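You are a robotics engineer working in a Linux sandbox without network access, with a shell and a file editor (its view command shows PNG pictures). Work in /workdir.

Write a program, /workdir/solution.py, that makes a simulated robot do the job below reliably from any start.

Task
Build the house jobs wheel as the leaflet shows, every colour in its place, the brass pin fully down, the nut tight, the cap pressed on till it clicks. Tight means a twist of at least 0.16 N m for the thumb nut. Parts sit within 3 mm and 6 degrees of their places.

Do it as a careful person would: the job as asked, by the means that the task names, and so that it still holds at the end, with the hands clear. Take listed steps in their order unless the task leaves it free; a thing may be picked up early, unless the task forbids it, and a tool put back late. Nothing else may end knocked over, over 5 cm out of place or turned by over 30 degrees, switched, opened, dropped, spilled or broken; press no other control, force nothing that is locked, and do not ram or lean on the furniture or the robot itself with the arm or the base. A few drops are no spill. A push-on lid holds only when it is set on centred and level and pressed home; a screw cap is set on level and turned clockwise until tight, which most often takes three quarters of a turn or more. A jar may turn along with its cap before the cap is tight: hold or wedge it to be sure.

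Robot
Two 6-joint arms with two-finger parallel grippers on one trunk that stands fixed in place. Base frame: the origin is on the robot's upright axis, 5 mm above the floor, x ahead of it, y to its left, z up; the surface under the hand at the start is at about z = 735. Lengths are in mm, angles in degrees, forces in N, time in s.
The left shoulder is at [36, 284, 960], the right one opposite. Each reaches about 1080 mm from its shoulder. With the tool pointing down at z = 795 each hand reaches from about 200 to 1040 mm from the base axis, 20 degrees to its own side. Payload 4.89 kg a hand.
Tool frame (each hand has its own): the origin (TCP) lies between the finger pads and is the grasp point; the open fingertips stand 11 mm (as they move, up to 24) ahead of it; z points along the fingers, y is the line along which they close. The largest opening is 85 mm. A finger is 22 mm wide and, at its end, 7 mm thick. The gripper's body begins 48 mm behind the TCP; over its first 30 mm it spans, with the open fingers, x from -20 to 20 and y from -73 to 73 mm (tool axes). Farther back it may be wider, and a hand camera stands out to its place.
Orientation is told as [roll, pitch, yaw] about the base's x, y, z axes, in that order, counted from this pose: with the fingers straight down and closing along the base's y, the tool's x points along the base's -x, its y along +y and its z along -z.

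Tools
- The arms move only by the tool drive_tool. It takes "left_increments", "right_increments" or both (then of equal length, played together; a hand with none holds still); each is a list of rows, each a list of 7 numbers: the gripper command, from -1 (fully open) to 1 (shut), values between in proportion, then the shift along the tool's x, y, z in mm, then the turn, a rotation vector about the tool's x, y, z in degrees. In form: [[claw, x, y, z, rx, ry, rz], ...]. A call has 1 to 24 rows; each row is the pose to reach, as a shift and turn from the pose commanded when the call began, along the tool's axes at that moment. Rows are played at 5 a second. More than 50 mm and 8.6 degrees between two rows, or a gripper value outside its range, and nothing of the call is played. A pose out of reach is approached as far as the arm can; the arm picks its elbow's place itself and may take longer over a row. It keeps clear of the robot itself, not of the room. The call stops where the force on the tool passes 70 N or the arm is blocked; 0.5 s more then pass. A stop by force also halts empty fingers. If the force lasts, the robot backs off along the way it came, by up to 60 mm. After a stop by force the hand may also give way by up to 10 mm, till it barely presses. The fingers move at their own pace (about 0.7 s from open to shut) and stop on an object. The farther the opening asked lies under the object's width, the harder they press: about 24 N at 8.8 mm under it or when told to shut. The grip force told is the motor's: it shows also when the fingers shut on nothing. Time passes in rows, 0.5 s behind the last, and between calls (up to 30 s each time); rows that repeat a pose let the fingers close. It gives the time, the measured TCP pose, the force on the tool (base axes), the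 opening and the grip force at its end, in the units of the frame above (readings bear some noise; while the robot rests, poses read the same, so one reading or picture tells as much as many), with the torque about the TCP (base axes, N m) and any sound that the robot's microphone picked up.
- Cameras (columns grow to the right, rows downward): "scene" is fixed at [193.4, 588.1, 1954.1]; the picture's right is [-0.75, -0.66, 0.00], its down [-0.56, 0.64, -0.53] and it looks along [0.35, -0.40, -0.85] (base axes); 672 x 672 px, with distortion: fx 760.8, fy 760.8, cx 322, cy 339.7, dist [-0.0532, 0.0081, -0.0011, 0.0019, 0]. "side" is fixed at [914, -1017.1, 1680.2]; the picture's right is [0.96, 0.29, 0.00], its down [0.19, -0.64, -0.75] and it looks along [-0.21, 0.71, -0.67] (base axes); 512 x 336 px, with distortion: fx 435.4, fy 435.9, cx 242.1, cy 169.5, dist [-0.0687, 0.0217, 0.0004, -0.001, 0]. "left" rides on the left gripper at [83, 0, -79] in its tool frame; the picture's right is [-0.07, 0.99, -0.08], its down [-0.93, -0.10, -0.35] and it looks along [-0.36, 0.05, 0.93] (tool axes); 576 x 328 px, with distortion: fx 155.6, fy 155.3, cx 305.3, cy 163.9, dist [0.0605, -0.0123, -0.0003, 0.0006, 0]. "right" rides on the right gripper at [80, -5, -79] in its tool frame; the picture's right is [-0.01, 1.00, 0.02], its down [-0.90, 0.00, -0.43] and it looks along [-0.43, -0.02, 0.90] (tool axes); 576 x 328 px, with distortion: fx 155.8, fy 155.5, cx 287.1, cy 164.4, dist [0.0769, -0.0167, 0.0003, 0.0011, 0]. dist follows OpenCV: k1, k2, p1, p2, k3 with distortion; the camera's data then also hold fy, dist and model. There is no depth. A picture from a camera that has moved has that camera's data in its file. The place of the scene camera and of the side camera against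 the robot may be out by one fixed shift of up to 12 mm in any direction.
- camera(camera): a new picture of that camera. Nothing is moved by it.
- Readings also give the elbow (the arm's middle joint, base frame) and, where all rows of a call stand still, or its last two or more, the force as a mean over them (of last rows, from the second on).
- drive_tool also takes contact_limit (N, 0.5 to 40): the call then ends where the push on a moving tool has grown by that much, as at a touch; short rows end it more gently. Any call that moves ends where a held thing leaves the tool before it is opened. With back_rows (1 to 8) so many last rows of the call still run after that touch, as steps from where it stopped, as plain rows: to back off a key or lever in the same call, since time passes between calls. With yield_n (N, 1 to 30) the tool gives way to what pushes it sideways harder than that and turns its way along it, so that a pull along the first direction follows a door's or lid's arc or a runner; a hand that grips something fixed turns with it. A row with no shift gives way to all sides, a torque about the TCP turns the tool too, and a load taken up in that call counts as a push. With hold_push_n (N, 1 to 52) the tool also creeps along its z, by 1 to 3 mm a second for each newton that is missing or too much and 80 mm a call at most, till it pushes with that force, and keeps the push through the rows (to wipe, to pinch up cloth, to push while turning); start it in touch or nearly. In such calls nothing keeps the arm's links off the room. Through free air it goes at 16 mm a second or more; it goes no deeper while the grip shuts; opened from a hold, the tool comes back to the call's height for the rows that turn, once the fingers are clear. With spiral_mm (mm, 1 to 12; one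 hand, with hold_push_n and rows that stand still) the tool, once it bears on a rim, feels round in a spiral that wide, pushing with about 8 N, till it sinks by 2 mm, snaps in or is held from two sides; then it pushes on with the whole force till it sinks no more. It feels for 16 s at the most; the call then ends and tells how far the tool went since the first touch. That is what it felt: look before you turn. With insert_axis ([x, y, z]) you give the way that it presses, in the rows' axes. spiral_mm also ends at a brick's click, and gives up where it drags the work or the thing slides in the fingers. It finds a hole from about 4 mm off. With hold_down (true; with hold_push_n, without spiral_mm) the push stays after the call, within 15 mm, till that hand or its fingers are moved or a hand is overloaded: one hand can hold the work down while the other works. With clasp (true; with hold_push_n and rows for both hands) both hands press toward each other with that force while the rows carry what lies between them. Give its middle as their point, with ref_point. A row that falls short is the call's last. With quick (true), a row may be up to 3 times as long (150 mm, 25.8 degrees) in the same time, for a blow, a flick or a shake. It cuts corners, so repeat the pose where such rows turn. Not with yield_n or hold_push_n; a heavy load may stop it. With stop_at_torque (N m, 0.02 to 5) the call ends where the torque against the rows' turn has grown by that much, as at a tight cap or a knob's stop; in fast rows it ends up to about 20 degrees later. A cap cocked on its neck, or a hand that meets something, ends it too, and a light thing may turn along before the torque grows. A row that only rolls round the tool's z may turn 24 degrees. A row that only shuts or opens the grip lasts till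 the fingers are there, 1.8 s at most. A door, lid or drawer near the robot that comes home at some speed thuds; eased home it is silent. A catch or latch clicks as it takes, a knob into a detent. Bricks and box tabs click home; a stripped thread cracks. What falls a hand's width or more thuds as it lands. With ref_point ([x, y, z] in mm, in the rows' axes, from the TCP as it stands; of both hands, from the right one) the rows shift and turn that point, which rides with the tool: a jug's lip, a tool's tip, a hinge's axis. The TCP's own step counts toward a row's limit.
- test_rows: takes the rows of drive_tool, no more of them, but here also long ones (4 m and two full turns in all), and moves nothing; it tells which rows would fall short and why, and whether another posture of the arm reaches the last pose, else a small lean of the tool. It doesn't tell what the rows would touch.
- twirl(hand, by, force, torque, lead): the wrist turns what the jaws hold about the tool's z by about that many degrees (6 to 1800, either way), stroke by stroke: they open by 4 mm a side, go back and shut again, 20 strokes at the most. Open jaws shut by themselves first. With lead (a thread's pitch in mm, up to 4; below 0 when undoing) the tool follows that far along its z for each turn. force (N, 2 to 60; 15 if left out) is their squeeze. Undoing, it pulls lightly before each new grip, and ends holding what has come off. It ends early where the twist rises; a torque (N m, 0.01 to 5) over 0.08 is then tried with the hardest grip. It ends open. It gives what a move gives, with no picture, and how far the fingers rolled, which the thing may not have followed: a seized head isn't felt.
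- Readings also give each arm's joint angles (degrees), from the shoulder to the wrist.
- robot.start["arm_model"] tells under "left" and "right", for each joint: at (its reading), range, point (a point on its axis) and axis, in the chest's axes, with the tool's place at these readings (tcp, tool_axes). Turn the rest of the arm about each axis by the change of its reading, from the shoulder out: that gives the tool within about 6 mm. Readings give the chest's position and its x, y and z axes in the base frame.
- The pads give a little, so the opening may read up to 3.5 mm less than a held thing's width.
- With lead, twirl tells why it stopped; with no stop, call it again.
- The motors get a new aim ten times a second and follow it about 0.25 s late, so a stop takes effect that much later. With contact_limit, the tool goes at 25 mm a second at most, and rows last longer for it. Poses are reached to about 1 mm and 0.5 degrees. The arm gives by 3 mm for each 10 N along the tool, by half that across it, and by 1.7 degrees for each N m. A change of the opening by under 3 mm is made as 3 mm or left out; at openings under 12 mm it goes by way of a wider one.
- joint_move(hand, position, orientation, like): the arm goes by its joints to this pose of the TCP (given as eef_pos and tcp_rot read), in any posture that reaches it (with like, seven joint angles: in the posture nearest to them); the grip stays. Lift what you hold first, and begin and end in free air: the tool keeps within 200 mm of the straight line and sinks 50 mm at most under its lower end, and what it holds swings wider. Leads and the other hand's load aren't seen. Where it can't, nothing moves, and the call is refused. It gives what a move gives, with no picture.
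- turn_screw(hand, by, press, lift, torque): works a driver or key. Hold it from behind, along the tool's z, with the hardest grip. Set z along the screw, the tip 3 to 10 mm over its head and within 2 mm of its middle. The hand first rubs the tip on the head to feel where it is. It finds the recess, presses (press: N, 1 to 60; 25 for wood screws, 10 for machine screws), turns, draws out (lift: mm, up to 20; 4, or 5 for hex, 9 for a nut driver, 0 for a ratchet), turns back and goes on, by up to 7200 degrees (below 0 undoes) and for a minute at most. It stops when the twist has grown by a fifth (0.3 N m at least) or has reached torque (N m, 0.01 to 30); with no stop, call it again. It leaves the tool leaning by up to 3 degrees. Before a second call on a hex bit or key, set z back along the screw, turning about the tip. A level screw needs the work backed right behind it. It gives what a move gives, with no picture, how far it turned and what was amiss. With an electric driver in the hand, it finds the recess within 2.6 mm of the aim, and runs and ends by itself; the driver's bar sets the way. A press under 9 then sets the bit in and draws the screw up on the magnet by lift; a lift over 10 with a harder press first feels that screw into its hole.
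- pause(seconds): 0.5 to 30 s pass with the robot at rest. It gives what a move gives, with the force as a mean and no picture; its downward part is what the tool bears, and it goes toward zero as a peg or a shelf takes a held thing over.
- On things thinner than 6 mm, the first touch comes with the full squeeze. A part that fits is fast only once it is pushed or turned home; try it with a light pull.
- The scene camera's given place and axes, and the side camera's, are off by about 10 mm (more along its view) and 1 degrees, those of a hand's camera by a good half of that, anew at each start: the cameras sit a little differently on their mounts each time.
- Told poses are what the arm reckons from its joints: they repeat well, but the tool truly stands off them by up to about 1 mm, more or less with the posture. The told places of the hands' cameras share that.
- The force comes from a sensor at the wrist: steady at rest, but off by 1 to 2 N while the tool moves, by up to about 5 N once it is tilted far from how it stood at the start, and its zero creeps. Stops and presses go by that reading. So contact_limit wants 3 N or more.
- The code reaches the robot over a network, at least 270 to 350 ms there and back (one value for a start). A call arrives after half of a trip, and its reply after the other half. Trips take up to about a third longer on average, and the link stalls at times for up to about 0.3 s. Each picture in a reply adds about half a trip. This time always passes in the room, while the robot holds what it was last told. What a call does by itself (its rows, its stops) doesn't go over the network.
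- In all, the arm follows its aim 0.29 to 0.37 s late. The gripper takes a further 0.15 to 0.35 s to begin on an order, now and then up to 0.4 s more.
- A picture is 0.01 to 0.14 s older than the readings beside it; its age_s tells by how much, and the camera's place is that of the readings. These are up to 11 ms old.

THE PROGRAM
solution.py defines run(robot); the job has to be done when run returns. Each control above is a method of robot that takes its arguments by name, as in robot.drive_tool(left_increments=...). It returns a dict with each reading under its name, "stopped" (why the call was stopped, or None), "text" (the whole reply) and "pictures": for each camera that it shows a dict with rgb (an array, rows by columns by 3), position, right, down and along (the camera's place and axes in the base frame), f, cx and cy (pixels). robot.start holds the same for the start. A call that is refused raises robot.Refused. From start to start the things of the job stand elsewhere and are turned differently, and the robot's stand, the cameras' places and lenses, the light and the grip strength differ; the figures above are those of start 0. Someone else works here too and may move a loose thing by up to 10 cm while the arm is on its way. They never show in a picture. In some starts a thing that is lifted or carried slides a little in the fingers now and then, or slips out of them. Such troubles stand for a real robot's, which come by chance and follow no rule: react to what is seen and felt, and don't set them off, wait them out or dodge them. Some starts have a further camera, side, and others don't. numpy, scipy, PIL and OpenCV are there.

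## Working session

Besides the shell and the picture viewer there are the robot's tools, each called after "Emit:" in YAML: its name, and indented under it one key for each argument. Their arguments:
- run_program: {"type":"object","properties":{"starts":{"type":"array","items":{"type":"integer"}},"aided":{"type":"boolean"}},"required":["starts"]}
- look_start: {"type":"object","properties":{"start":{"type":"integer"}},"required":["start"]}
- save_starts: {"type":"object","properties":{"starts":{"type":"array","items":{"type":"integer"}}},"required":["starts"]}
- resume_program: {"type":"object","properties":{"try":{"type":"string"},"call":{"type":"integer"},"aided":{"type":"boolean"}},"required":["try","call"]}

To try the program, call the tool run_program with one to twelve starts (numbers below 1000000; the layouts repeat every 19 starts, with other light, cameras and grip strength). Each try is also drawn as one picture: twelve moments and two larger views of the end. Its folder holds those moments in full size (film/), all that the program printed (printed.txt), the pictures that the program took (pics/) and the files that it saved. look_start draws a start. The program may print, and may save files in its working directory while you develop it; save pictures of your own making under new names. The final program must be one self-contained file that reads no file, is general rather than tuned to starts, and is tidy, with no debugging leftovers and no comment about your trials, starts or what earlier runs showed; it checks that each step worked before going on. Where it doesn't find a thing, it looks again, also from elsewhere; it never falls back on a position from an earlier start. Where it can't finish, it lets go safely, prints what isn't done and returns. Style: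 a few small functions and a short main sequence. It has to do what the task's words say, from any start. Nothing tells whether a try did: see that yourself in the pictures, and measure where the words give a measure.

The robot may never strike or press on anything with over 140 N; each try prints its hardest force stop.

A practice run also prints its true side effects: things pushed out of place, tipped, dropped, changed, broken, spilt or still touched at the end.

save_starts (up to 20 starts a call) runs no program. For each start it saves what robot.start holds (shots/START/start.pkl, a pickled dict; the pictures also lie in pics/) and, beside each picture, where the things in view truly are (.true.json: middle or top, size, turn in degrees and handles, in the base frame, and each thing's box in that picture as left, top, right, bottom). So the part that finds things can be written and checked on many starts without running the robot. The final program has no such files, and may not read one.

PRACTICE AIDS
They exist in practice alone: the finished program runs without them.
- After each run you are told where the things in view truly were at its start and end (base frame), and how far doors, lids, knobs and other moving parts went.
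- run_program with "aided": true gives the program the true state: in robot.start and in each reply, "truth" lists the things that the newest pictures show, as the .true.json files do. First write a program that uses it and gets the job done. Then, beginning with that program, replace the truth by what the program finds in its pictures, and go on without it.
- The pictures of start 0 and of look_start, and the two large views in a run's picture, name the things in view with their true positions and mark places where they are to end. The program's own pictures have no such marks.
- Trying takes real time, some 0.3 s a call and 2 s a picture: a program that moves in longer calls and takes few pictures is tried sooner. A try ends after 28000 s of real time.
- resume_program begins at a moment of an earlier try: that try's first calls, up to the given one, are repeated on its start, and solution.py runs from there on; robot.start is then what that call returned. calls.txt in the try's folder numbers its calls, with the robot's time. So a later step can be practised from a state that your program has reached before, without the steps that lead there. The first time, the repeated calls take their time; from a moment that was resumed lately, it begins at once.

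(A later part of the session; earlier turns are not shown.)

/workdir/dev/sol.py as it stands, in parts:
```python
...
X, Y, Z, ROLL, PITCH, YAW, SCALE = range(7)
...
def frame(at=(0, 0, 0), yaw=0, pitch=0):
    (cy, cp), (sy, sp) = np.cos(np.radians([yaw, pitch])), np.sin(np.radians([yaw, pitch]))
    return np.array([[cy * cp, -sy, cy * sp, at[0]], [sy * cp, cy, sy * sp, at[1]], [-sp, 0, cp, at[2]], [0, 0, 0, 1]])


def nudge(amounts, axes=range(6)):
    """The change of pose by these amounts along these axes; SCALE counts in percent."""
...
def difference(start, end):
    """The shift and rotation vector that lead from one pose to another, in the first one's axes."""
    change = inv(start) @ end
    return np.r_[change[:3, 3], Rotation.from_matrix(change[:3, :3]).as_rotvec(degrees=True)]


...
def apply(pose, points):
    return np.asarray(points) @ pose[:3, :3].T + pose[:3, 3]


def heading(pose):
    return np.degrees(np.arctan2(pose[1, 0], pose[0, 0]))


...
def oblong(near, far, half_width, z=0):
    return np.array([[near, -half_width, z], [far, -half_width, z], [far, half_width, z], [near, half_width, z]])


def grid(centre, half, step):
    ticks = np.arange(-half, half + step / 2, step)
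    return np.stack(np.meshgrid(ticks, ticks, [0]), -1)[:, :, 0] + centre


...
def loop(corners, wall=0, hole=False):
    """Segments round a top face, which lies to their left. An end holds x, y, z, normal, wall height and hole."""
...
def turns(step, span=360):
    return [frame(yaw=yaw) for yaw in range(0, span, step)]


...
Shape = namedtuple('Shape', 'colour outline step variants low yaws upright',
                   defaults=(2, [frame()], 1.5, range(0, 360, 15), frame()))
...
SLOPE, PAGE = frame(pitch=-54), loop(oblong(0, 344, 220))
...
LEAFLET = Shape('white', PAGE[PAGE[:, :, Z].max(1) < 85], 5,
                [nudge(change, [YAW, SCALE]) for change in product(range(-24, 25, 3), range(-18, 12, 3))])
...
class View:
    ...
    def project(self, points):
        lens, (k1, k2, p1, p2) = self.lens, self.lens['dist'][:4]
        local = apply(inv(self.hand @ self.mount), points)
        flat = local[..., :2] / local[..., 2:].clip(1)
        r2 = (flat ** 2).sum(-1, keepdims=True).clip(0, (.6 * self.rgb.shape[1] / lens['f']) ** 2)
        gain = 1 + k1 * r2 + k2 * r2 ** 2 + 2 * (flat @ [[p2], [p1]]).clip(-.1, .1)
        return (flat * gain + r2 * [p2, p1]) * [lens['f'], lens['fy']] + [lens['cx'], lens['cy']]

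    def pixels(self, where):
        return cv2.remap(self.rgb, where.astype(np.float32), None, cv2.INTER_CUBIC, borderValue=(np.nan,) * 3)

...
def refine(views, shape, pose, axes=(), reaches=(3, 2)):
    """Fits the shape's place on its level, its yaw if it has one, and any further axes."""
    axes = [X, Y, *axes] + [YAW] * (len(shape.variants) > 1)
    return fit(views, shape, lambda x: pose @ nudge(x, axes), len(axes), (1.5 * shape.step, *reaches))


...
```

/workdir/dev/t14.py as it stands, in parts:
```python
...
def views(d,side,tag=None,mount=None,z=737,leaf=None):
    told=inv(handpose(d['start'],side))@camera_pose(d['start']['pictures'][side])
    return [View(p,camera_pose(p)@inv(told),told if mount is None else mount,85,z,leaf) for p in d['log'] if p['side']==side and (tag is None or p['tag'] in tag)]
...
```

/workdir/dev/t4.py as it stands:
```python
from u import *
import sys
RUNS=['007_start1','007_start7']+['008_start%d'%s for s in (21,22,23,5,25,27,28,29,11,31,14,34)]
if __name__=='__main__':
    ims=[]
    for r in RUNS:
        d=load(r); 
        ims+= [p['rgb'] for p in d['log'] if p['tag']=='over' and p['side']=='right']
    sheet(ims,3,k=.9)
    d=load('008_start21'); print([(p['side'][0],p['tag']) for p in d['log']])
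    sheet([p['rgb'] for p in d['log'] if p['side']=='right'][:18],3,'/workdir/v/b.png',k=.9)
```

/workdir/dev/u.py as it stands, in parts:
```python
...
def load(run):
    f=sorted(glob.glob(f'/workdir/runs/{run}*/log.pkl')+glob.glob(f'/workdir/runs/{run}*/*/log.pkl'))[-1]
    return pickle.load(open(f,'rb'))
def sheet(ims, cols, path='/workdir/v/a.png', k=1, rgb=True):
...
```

```bash
cd /workdir/dev && cat > t15.py <<'E'
from t14 import *
CAL=pickle.load(open('cal.pkl','rb')); ims=[]
for r in RUNS:
    d=load(r); x,mount=CAL[r,'right']; z=x[2]-.14*x[4]
    if not d['leaf']: continue
    l=d['leaf'][0]; kl=l['size'][0]/440; L0=frame([*l['centre'][:2],z],l['yaw']+90)@nudge([100*kl-100],[SCALE])@frame([-101,0,0])
    V=views(d,'right',['cal','over','leafover','leaf'],mount,z)
    L,q=refine(V,LEAFLET,L0,[SCALE,Z,PITCH]); k=norm(L[:3,0])/kl
    print(r,difference(L0,L@nudge([100/k-100],[SCALE])),round(k,3),q)
    v=V[-2]; P=grid([55,-135,0],55,.3); ims.append(np.nan_to_num(v.pixels(v.project(apply(L@SLOPE,P)))))
    sh=Shape('black',loop(oblong(-37,37,33.3)),3,turns(90)); D,q=refine([v],sh,L@SLOPE@frame([52,-130,0]),[SCALE]); E=inv(L@SLOPE)@D; print('    ',E[:3,3],heading(E),norm(E[:3,0]),q)
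sheet(ims[:12],4)
E
OMP_NUM_THREADS=1 python t15.py
```

```text
007_start1 [ 2.8   0.11  0.86  0.   -6.6   0.12] 1.015 [0.94 1.   0.59 0.73 0.93 0.58 0.88 1.   0.93 0.97 0.47]
     [  48.87 -129.47    0.  ] -0.10232427726923257 1.0058322232543888 [1.]
007_start7 [ 0.67 -0.79  3.89  0.   -6.04 -0.28] 1.006 [1.   1.   1.   1.   1.   0.97 1.   1.   0.03 0.   0.  ]
     [  50.03 -126.3     0.  ] 1.8984642286959725 0.988424489264518 [0.27]
008_start21 [ 5.22 -2.05  0.56  0.   -7.42  0.18] 1.01 [1.   1.   0.97 0.91 1.   0.94 0.95 1.   0.88 1.   0.97]
     [  48.85 -129.86    0.  ] -0.2978625678886408 1.0039649903578134 [1.]
008_start22 [ 3.12 -0.79  0.58  0.   -6.81  0.42] 1.014 [1.   1.   0.97 0.81 0.75 0.89 0.91 1.   1.   1.   0.76]
     [  49.02 -129.42    0.  ] -0.16239851899438817 1.0080083651843912 [1.]
008_start23 [ 2.34 -1.32  2.31 -0.   -6.38 -0.11] 1.011 [0.92 0.95 0.93 0.95 0.86 0.93 0.38 1.   1.   0.75 0.12]
     [  54.39 -129.2     0.  ] -0.05332519916400918 1.0102844567644824 [0.62]
008_start5 [ 0.91 -0.96  3.84 -0.   -6.21  0.38] 1.007 [1.   1.   0.92 0.94 0.98 0.77 0.9  1.   1.   0.97 1.  ]
     [  52.13 -130.4     0.  ] 0.11376669780933303 0.9993214142692846 [0.53]
008_start25 [-0.17  0.95  3.38  0.   -6.19 -0.21] 1.001 [1.   0.98 1.   0.92 0.85 0.64 0.25 1.   0.24 0.9  0.83]
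     [  49.34 -131.79    0.  ] -0.07591312850139117 0.9777647685213263 [1.]
008_start27 [ 4.19  0.36 -1.4   0.   -7.06 -0.2 ] 1.014 [1.   0.94 0.97 0.84 0.95 1.   1.   1.   1.   0.82 0.85]
     [  50.03 -128.86    0.  ] -0.1723587185552516 1.0069039477301627 [0.93]
008_start28 [-0.02 -0.79  4.08  0.   -5.88  0.49] 1.0 [0.97 0.95 0.74 0.79 0.73 0.6  0.   0.98 1.   1.   1.  ]
     [  54.88 -131.12   -0.  ] -0.050371998115400975 0.986563033103472 [0.53]
008_start29 [ 1.38 -0.16  2.95  0.   -6.43  0.48] 1.008 [1.   1.   1.   1.   1.   0.89 0.92 1.   1.   1.   1.  ]
     [  48.5  -130.09    0.  ] -0.1663196576942655 0.9883344842648474 [1.]
008_start11 [ 2.16  1.17  2.22 -0.   -6.62  0.08] 1.011 [0.98 0.78 1.   0.9  1.   0.71 0.5  1.   0.9  0.97 0.75]
     [  52.23 -130.34    0.  ] -0.12758164549521936 0.9977520804799486 [0.53]
008_start31 [-0.07  0.07  3.5   0.   -6.33  0.72] 1.01 [0.98 0.95 0.92 0.85 1.   0.77 0.84 0.98 1.   1.   1.  ]
     [  51.73 -130.94   -0.  ] 0.14460735589559548 0.9900532497679774 [0.53]
008_start14 [-0.02 -0.07  5.73  0.   -6.16  0.31] 1.003 [0.94 0.97 0.43 0.67 0.95 0.66 0.53 1.   1.   1.   1.  ]
     [  51.83 -129.53    0.  ] -0.21301363508580223 1.052282755256705 [0.52]
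008_start34 [ 3.8   0.12  1.59  0.   -6.72 -0.34] 1.012 [0.98 1.   0.59 0.96 0.7  0.6  0.   0.96 0.95 1.   1.  ]
     [  48.9  -128.83    0.  ] -0.16937571038623653 1.0080375550365046 [1.]
```

View /workdir/v/a.png

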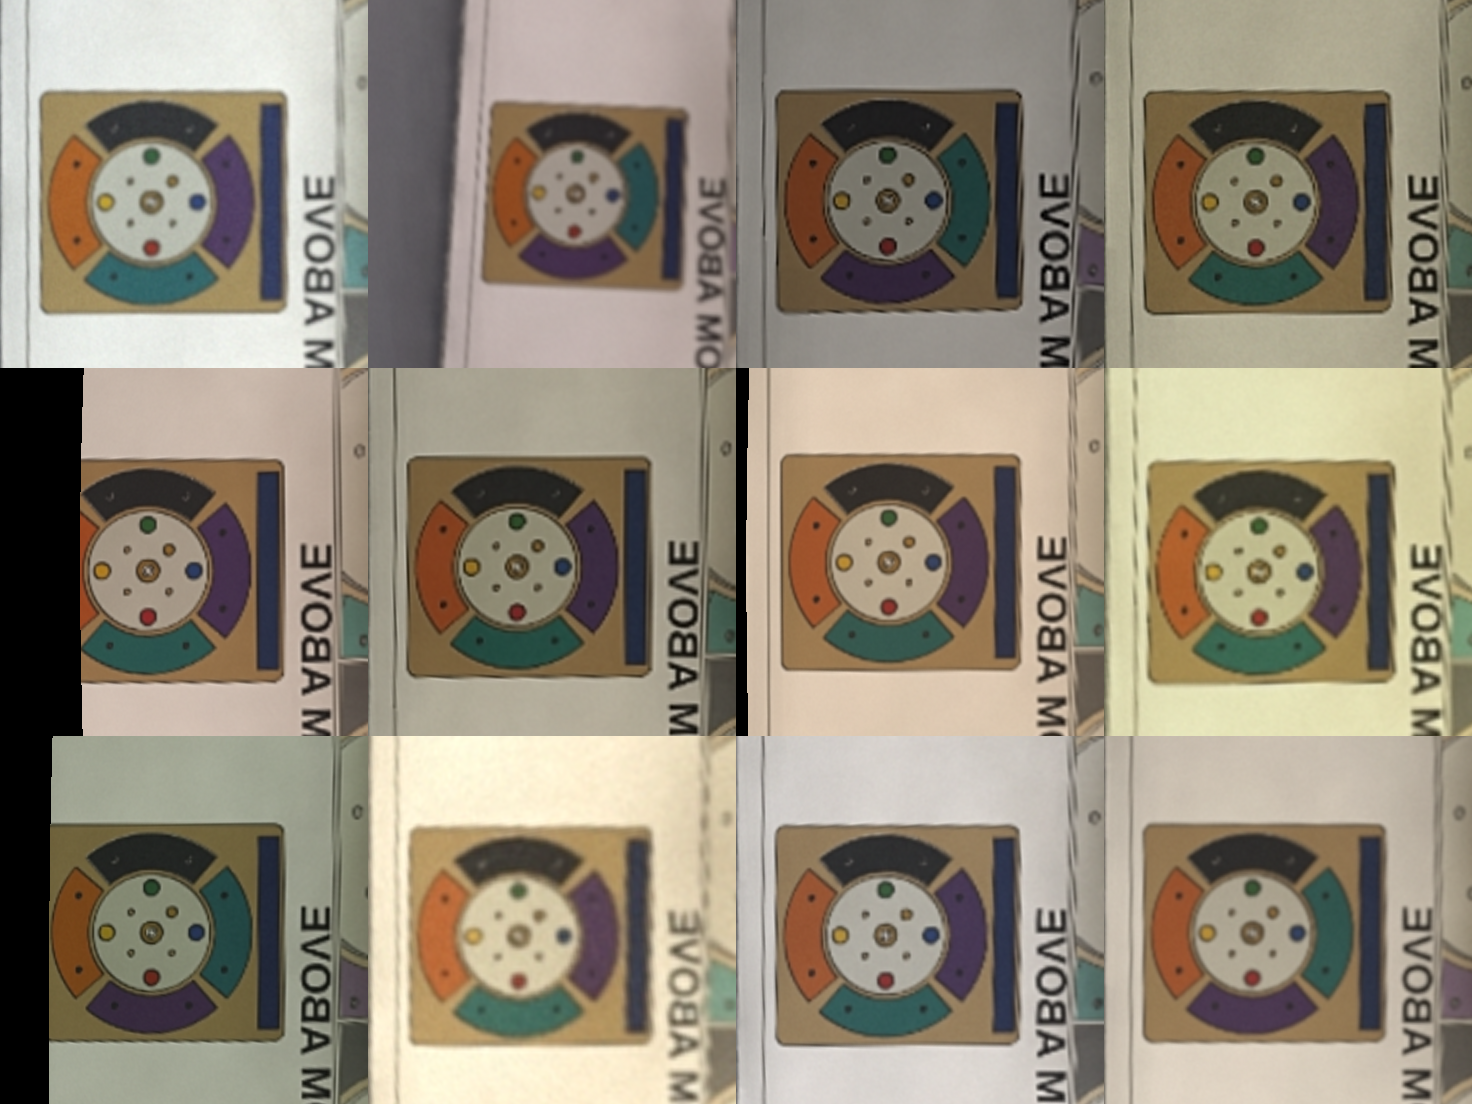

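```bash
cd /workdir && grep -v '^   err' runs/005_start0/printed.txt | tail -n 62 | cut -c1-260 | head -n 40; grep -v '^   err' runs/005_start0/printed.txt | grep -A9 '^pin entry' | cut -c1-220
```

```text
[{'name': 'thumb nut', 'centre': [663.0, 78.0, 796.0], 'size': [27.0, 27.0, 13.0], 'yaw': -113.0, 'tilt': 0, 'foot_top_z': [789.0, 802.0]}] 548.1212177276611
twirl t 541.3 p [660.8  77.  814.2] rot [1.7, -0.4, -0.4] F [ 0.1  0.6 -0.7] Tq [-0.06, 0.01, 0.0] w 38.0 0.1 fingers rolled: 720.0 | strokes: 6
[{'name': 'thumb nut', 'centre': [663.0, 78.0, 793.0], 'size': [27.0, 27.0, 13.0], 'yaw': -113.0, 'tilt': 0, 'foot_top_z': [787.0, 800.0]}] 632.7874889373779
twirl t 594.9 p [661.4  77.5 812.1] rot [2.6, -0.7, 0.1] F [ 0.8  0.  -0.2] Tq [0.04, 0.13, 0.0] w 38.0 0.0 fingers rolled: 720.0 | strokes: 6
[{'name': 'thumb nut', 'centre': [662.0, 79.0, 791.0], 'size': [27.0, 27.0, 13.0], 'yaw': -112.0, 'tilt': 0, 'foot_top_z': [784.0, 797.0]}] 718.6114974021912
twirl t 635.0 p [661.2  77.8 810.9] rot [2.5, 1.1, -40.6] F [0.7 0.4 0. ] Tq [-0.04, 0.11, -0.01] w 38.0 0.1 fingers rolled: 438.0 | strokes: 5 | stopped: the twist at the wrist rose to the torque asked for
[{'name': 'thumb nut', 'centre': [662.0, 79.0, 789.0], 'size': [27.0, 27.0, 13.0], 'yaw': 161.0, 'tilt': 0, 'foot_top_z': [783.0, 796.0]}] 783.2434391975403
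  open t 636.6 p [661.1  77.7 810.9] rot [2.5, 1.1, -40.6] F [ 0.7  0.2 -0.1] Tq [0.01, 0.12, 0.0] w 38.0 0.0 
[([676.0, 78.0, 770.0], -93.0, 0, [735.0, 805.0]), ([662.0, 79.0, 789.0], 161.0, 0, [783.0, 796.0])]
cap grip t 651.2 p [ 917.2 -342.   761.9] rot [-0.1, 0.1, -0.3] F [-0.1  0.  -0.5] Tq [0.01, 0.0, 0.01] w 14.0 23.7 
lift t 653.8 p [ 916.9 -342.4  879.9] rot [0.1, 0.1, 0.2] F [-0.4  0.7 -0.6] Tq [-0.07, -0.02, 0.0] w 14.0 23.7 
cap entry 831.6602639971557 seat 822.5642639971556
  down (0, 0) t 663.1 p [663.3  78.5 831.4] rot [0.3, 0.1, 0.3] F [-0.3 -0.3 -0.1] Tq [0.02, 0.08, 0.01] w 14.0 23.8 stopped in row 5 (right hand): CONTACT
  push t 666.1 p [663.   78.5 825.3] rot [0.4, 0.0, 0.3] F [-3.7 -0.1 11.1] Tq [0.01, 0.09, 0.02] w 14.0 23.6 
  push t 668.6 p [663.4  78.3 821. ] rot [0.4, -0.1, 0.3] F [-3.3 -2.4 17.5] Tq [-0.11, 0.17, 0.0] w 13.7 23.9 heard: snap
  push t 671.2 p [663.7  78.3 819.7] rot [0.1, -0.1, 0.4] F [-6.7 -3.8 31.1] Tq [-0.37, 0.33, 0.07] w 13.7 23.4 
  push t 673.7 p [663.8  78.3 819.7] rot [0.1, -0.1, 0.3] F [-10.   -6.   44.8] Tq [-0.47, 0.46, 0.04] w 13.7 23.8 
  open t 676.1 p [663.8  78.4 819.7] rot [-0.1, 0.0, 0.3] F [ 0.3  0.7 -0.1] Tq [-0.09, 0.07, 0.03] w 24.8 0.0 
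[([676.0, 78.0, 770.0], -93.0, 0, [735.0, 805.0]), ([662.0, 79.0, 804.0], 21.0, 0, [797.0, 811.0])]
peg grip t 689.9 p [ 738.2 -440.4  772.8] rot [-0.1, 0.0, -0.2] F [-0.2  0.8 -0.1] Tq [-0.1, 0.01, 0.01] w 18.7 23.7 
lift t 692.5 p [ 737.9 -439.8  880.4] rot [-0.1, 0.0, -0.2] F [ 0.7  0.3 -0.7] Tq [-0.05, 0.14, -0.01] w 18.7 23.6 
peg entry 803.2014748567456 seat 791.8314748567456
  down (0, 1) t 702.2 p [716.5  76.1 800.3] rot [0.0, 0.3, -2.7] F [0.  0.7 1.1] Tq [-0.05, 0.01, 0.0] w 18.7 23.5 stopped in row 7 (right hand): CONTACT
  spiral t 710.9 p [713.5  78.9 792.4] rot [-0.2, 0.4, -2.8] F [ 0.1 -0.4  2. ] Tq [0.06, 0.0, 0.0] w 18.7 23.5 the right tool went since the first touch: [-3.2, 2.4, -7.3] | stopped in row 2 (right hand): it sank and bears again, or is held from two sides; th
    rel [ -3.14   3.7  792.4 ]
  down (0, 2.5) t 718.4 p [717.8  77.8 800.5] rot [0.0, -0.4, -2.8] F [ 0.8 -0.2 -4.8] Tq [0.05, 0.08, 0.02] w 18.7 24.3 stopped in row 8 (right hand): CONTACT
  spiral t 735.9 p [721.3  79.  795.6] rot [-0.3, 0.2, -1.8] F [-7.1  1.4  2.1] Tq [0.02, 0.34, -0.03] w 18.4 23.7 the right tool went since the first touch: [3.9, 1.2, -4.1]
    rel [  4.66   3.8  795.6 ]
  down (0, 0) t 742.8 p [716.3  75.6 800.7] rot [-0.1, -0.1, -2.8] F [0.8 0.5 0.7] Tq [-0.04, 0.11, 0.0] w 18.4 23.0 stopped in row 6 (right hand): CONTACT
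  spiral t 760.3 p [716.   75.9 799.5] rot [0.3, 0.2, -3.8] F [-1.2 -1.1  7.7] Tq [0.04, 0.1, 0.0] w 18.4 23.9 the right tool went since the first touch: [-0.1, 0.1, -0.6]
    rel [ -0.64   0.7  799.5 ]
  on t 761.7 p [716.4  76.9 799.8] rot [0.3, 0.2, -3.3] F [ 1.3 -0.4  1.7] Tq [0.1, 0.06, 0.01] w 18.4 23.9 stopped in row 3 (right hand): CONTACT
  open t 763.7 p [716.3  76.6 798.8] rot [0.3, 0.2, -3.3] F [ 0.  -0.2 -0.3] Tq [0.04, 0.03, 0.02] w 29.2 0.1 
[([686.0, 79.0, 770.0], -93.0, 0, [735.0, 805.0]), ([762.0, 94.0, 773.0], 65.0, 180, [757.0, 789.0]), ([808.0, -320.0, 751.0], 13.0, 0, [735.0, 767.0]), ([512.0, -233.0, 751.0], -98.0, 0, [735.0, 767.0]), ([472.0, -53.0, 751.0], 7.0, 0, [735.0, 767.0])]
peg grip t 777.5 p [ 808.2 -319.8  772.9] rot [0.2, 0.0, -0.2] F [ 0.   0.3 -0.7] Tq [-0.02, 0.01, 0.01] w 18.4 23.7 
lift t 780.1 p [ 808.1 -319.5  879.7] rot [-0.1, 0.2, -0.2] F [ 0.2  0.6 -0.8] Tq [-0.06, 0.04, -0.01] w 18.4 23.8 
peg entry 803.2014748567456 seat 791.8314748567456
  down (0, 0) t 789.7 p [661.   25.1 800.4] rot [-0.2, 0.0, -92.8] F [0.2 0.  0.8] Tq [0.05, 0.02, 0.02] w 18.4 23.4 stopped in row 7 (right hand): CONTACT
  spiral t 807.2 p [661.2  25.4 798.6] rot [0.3, 0.2, -92.1] F [-0.2  1.   7.1] Tq [0.01, -0.05, 0.01] w 18.4 23.6 the right tool went since the first touch: [-0.2, 0.2, -0.9]
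    rel [  0.27   0.47 798.6 ]
pin entry 812.3072789332335 seat 788.1997789332336
  down (1.5, 1.5) t 336.2 p [688.  54. 800.] rot [0.2, 0.0, -47.8] F [-0.5  0.1  0.2] Tq [0.02, -0.07, 0.03] w 12.8 23.6 
  down (0, 0) t 344.9 p [686.4  53.  794.2] rot [0.3, 0.0, -47.8] F [ 0.2  0.3 -0.5] Tq [-0.03, 0.03, 0.02] w 12.8 24.5 stopped in row 14 (right hand): CONTACT
  spiral t 352.1 p [685.5  49.8 787.4] rot [1.0, 0.3, -47.6] F [ 0.  -0.3  0.9] Tq [0.04, 0.07, 0.0] w 12.4 24.1 the right tool went since the first touch: [-1.2, -3.1, 0.1] | stopped in row 2 (right hand): it sank and b
    rel [ -1.   -2.8 787.4]
  on t 353.4 p [685.7  50.2 787.2] rot [1.1, 0.4, -47.6] F [-0.1 -0.7  3.9] Tq [0.04, 0.1, 0.0] w 12.4 23.6 
  open t 356.0 p [685.7  50.2 787.5] rot [1.1, 0.3, -47.6] F [ 0.5 -0.2  0.2] Tq [0.05, 0.08, -0.01] w 22.3 0.0 
[([677.0, 77.0, 770.0], -93.0, 0, [735.0, 805.0]), ([686.0, 52.0, 758.0], -62.0, 0, [740.0, 776.0])]
washer grip t 369.6 p [ 411.6 -227.3  759.8] rot [0.0, 0.1, 0.1] F [-0.6 -0.5 -0.6] Tq [0.08, -0.08, 0.02] w 23.9 24.0 
lift t 372.2 p [ 411.4 -228.7  879.9] rot [0.1, -0.1, 0.1] F [-0.1  0.3 -0.7] Tq [-0.04, -0.01, 0.01] w 23.9 23.3 
```

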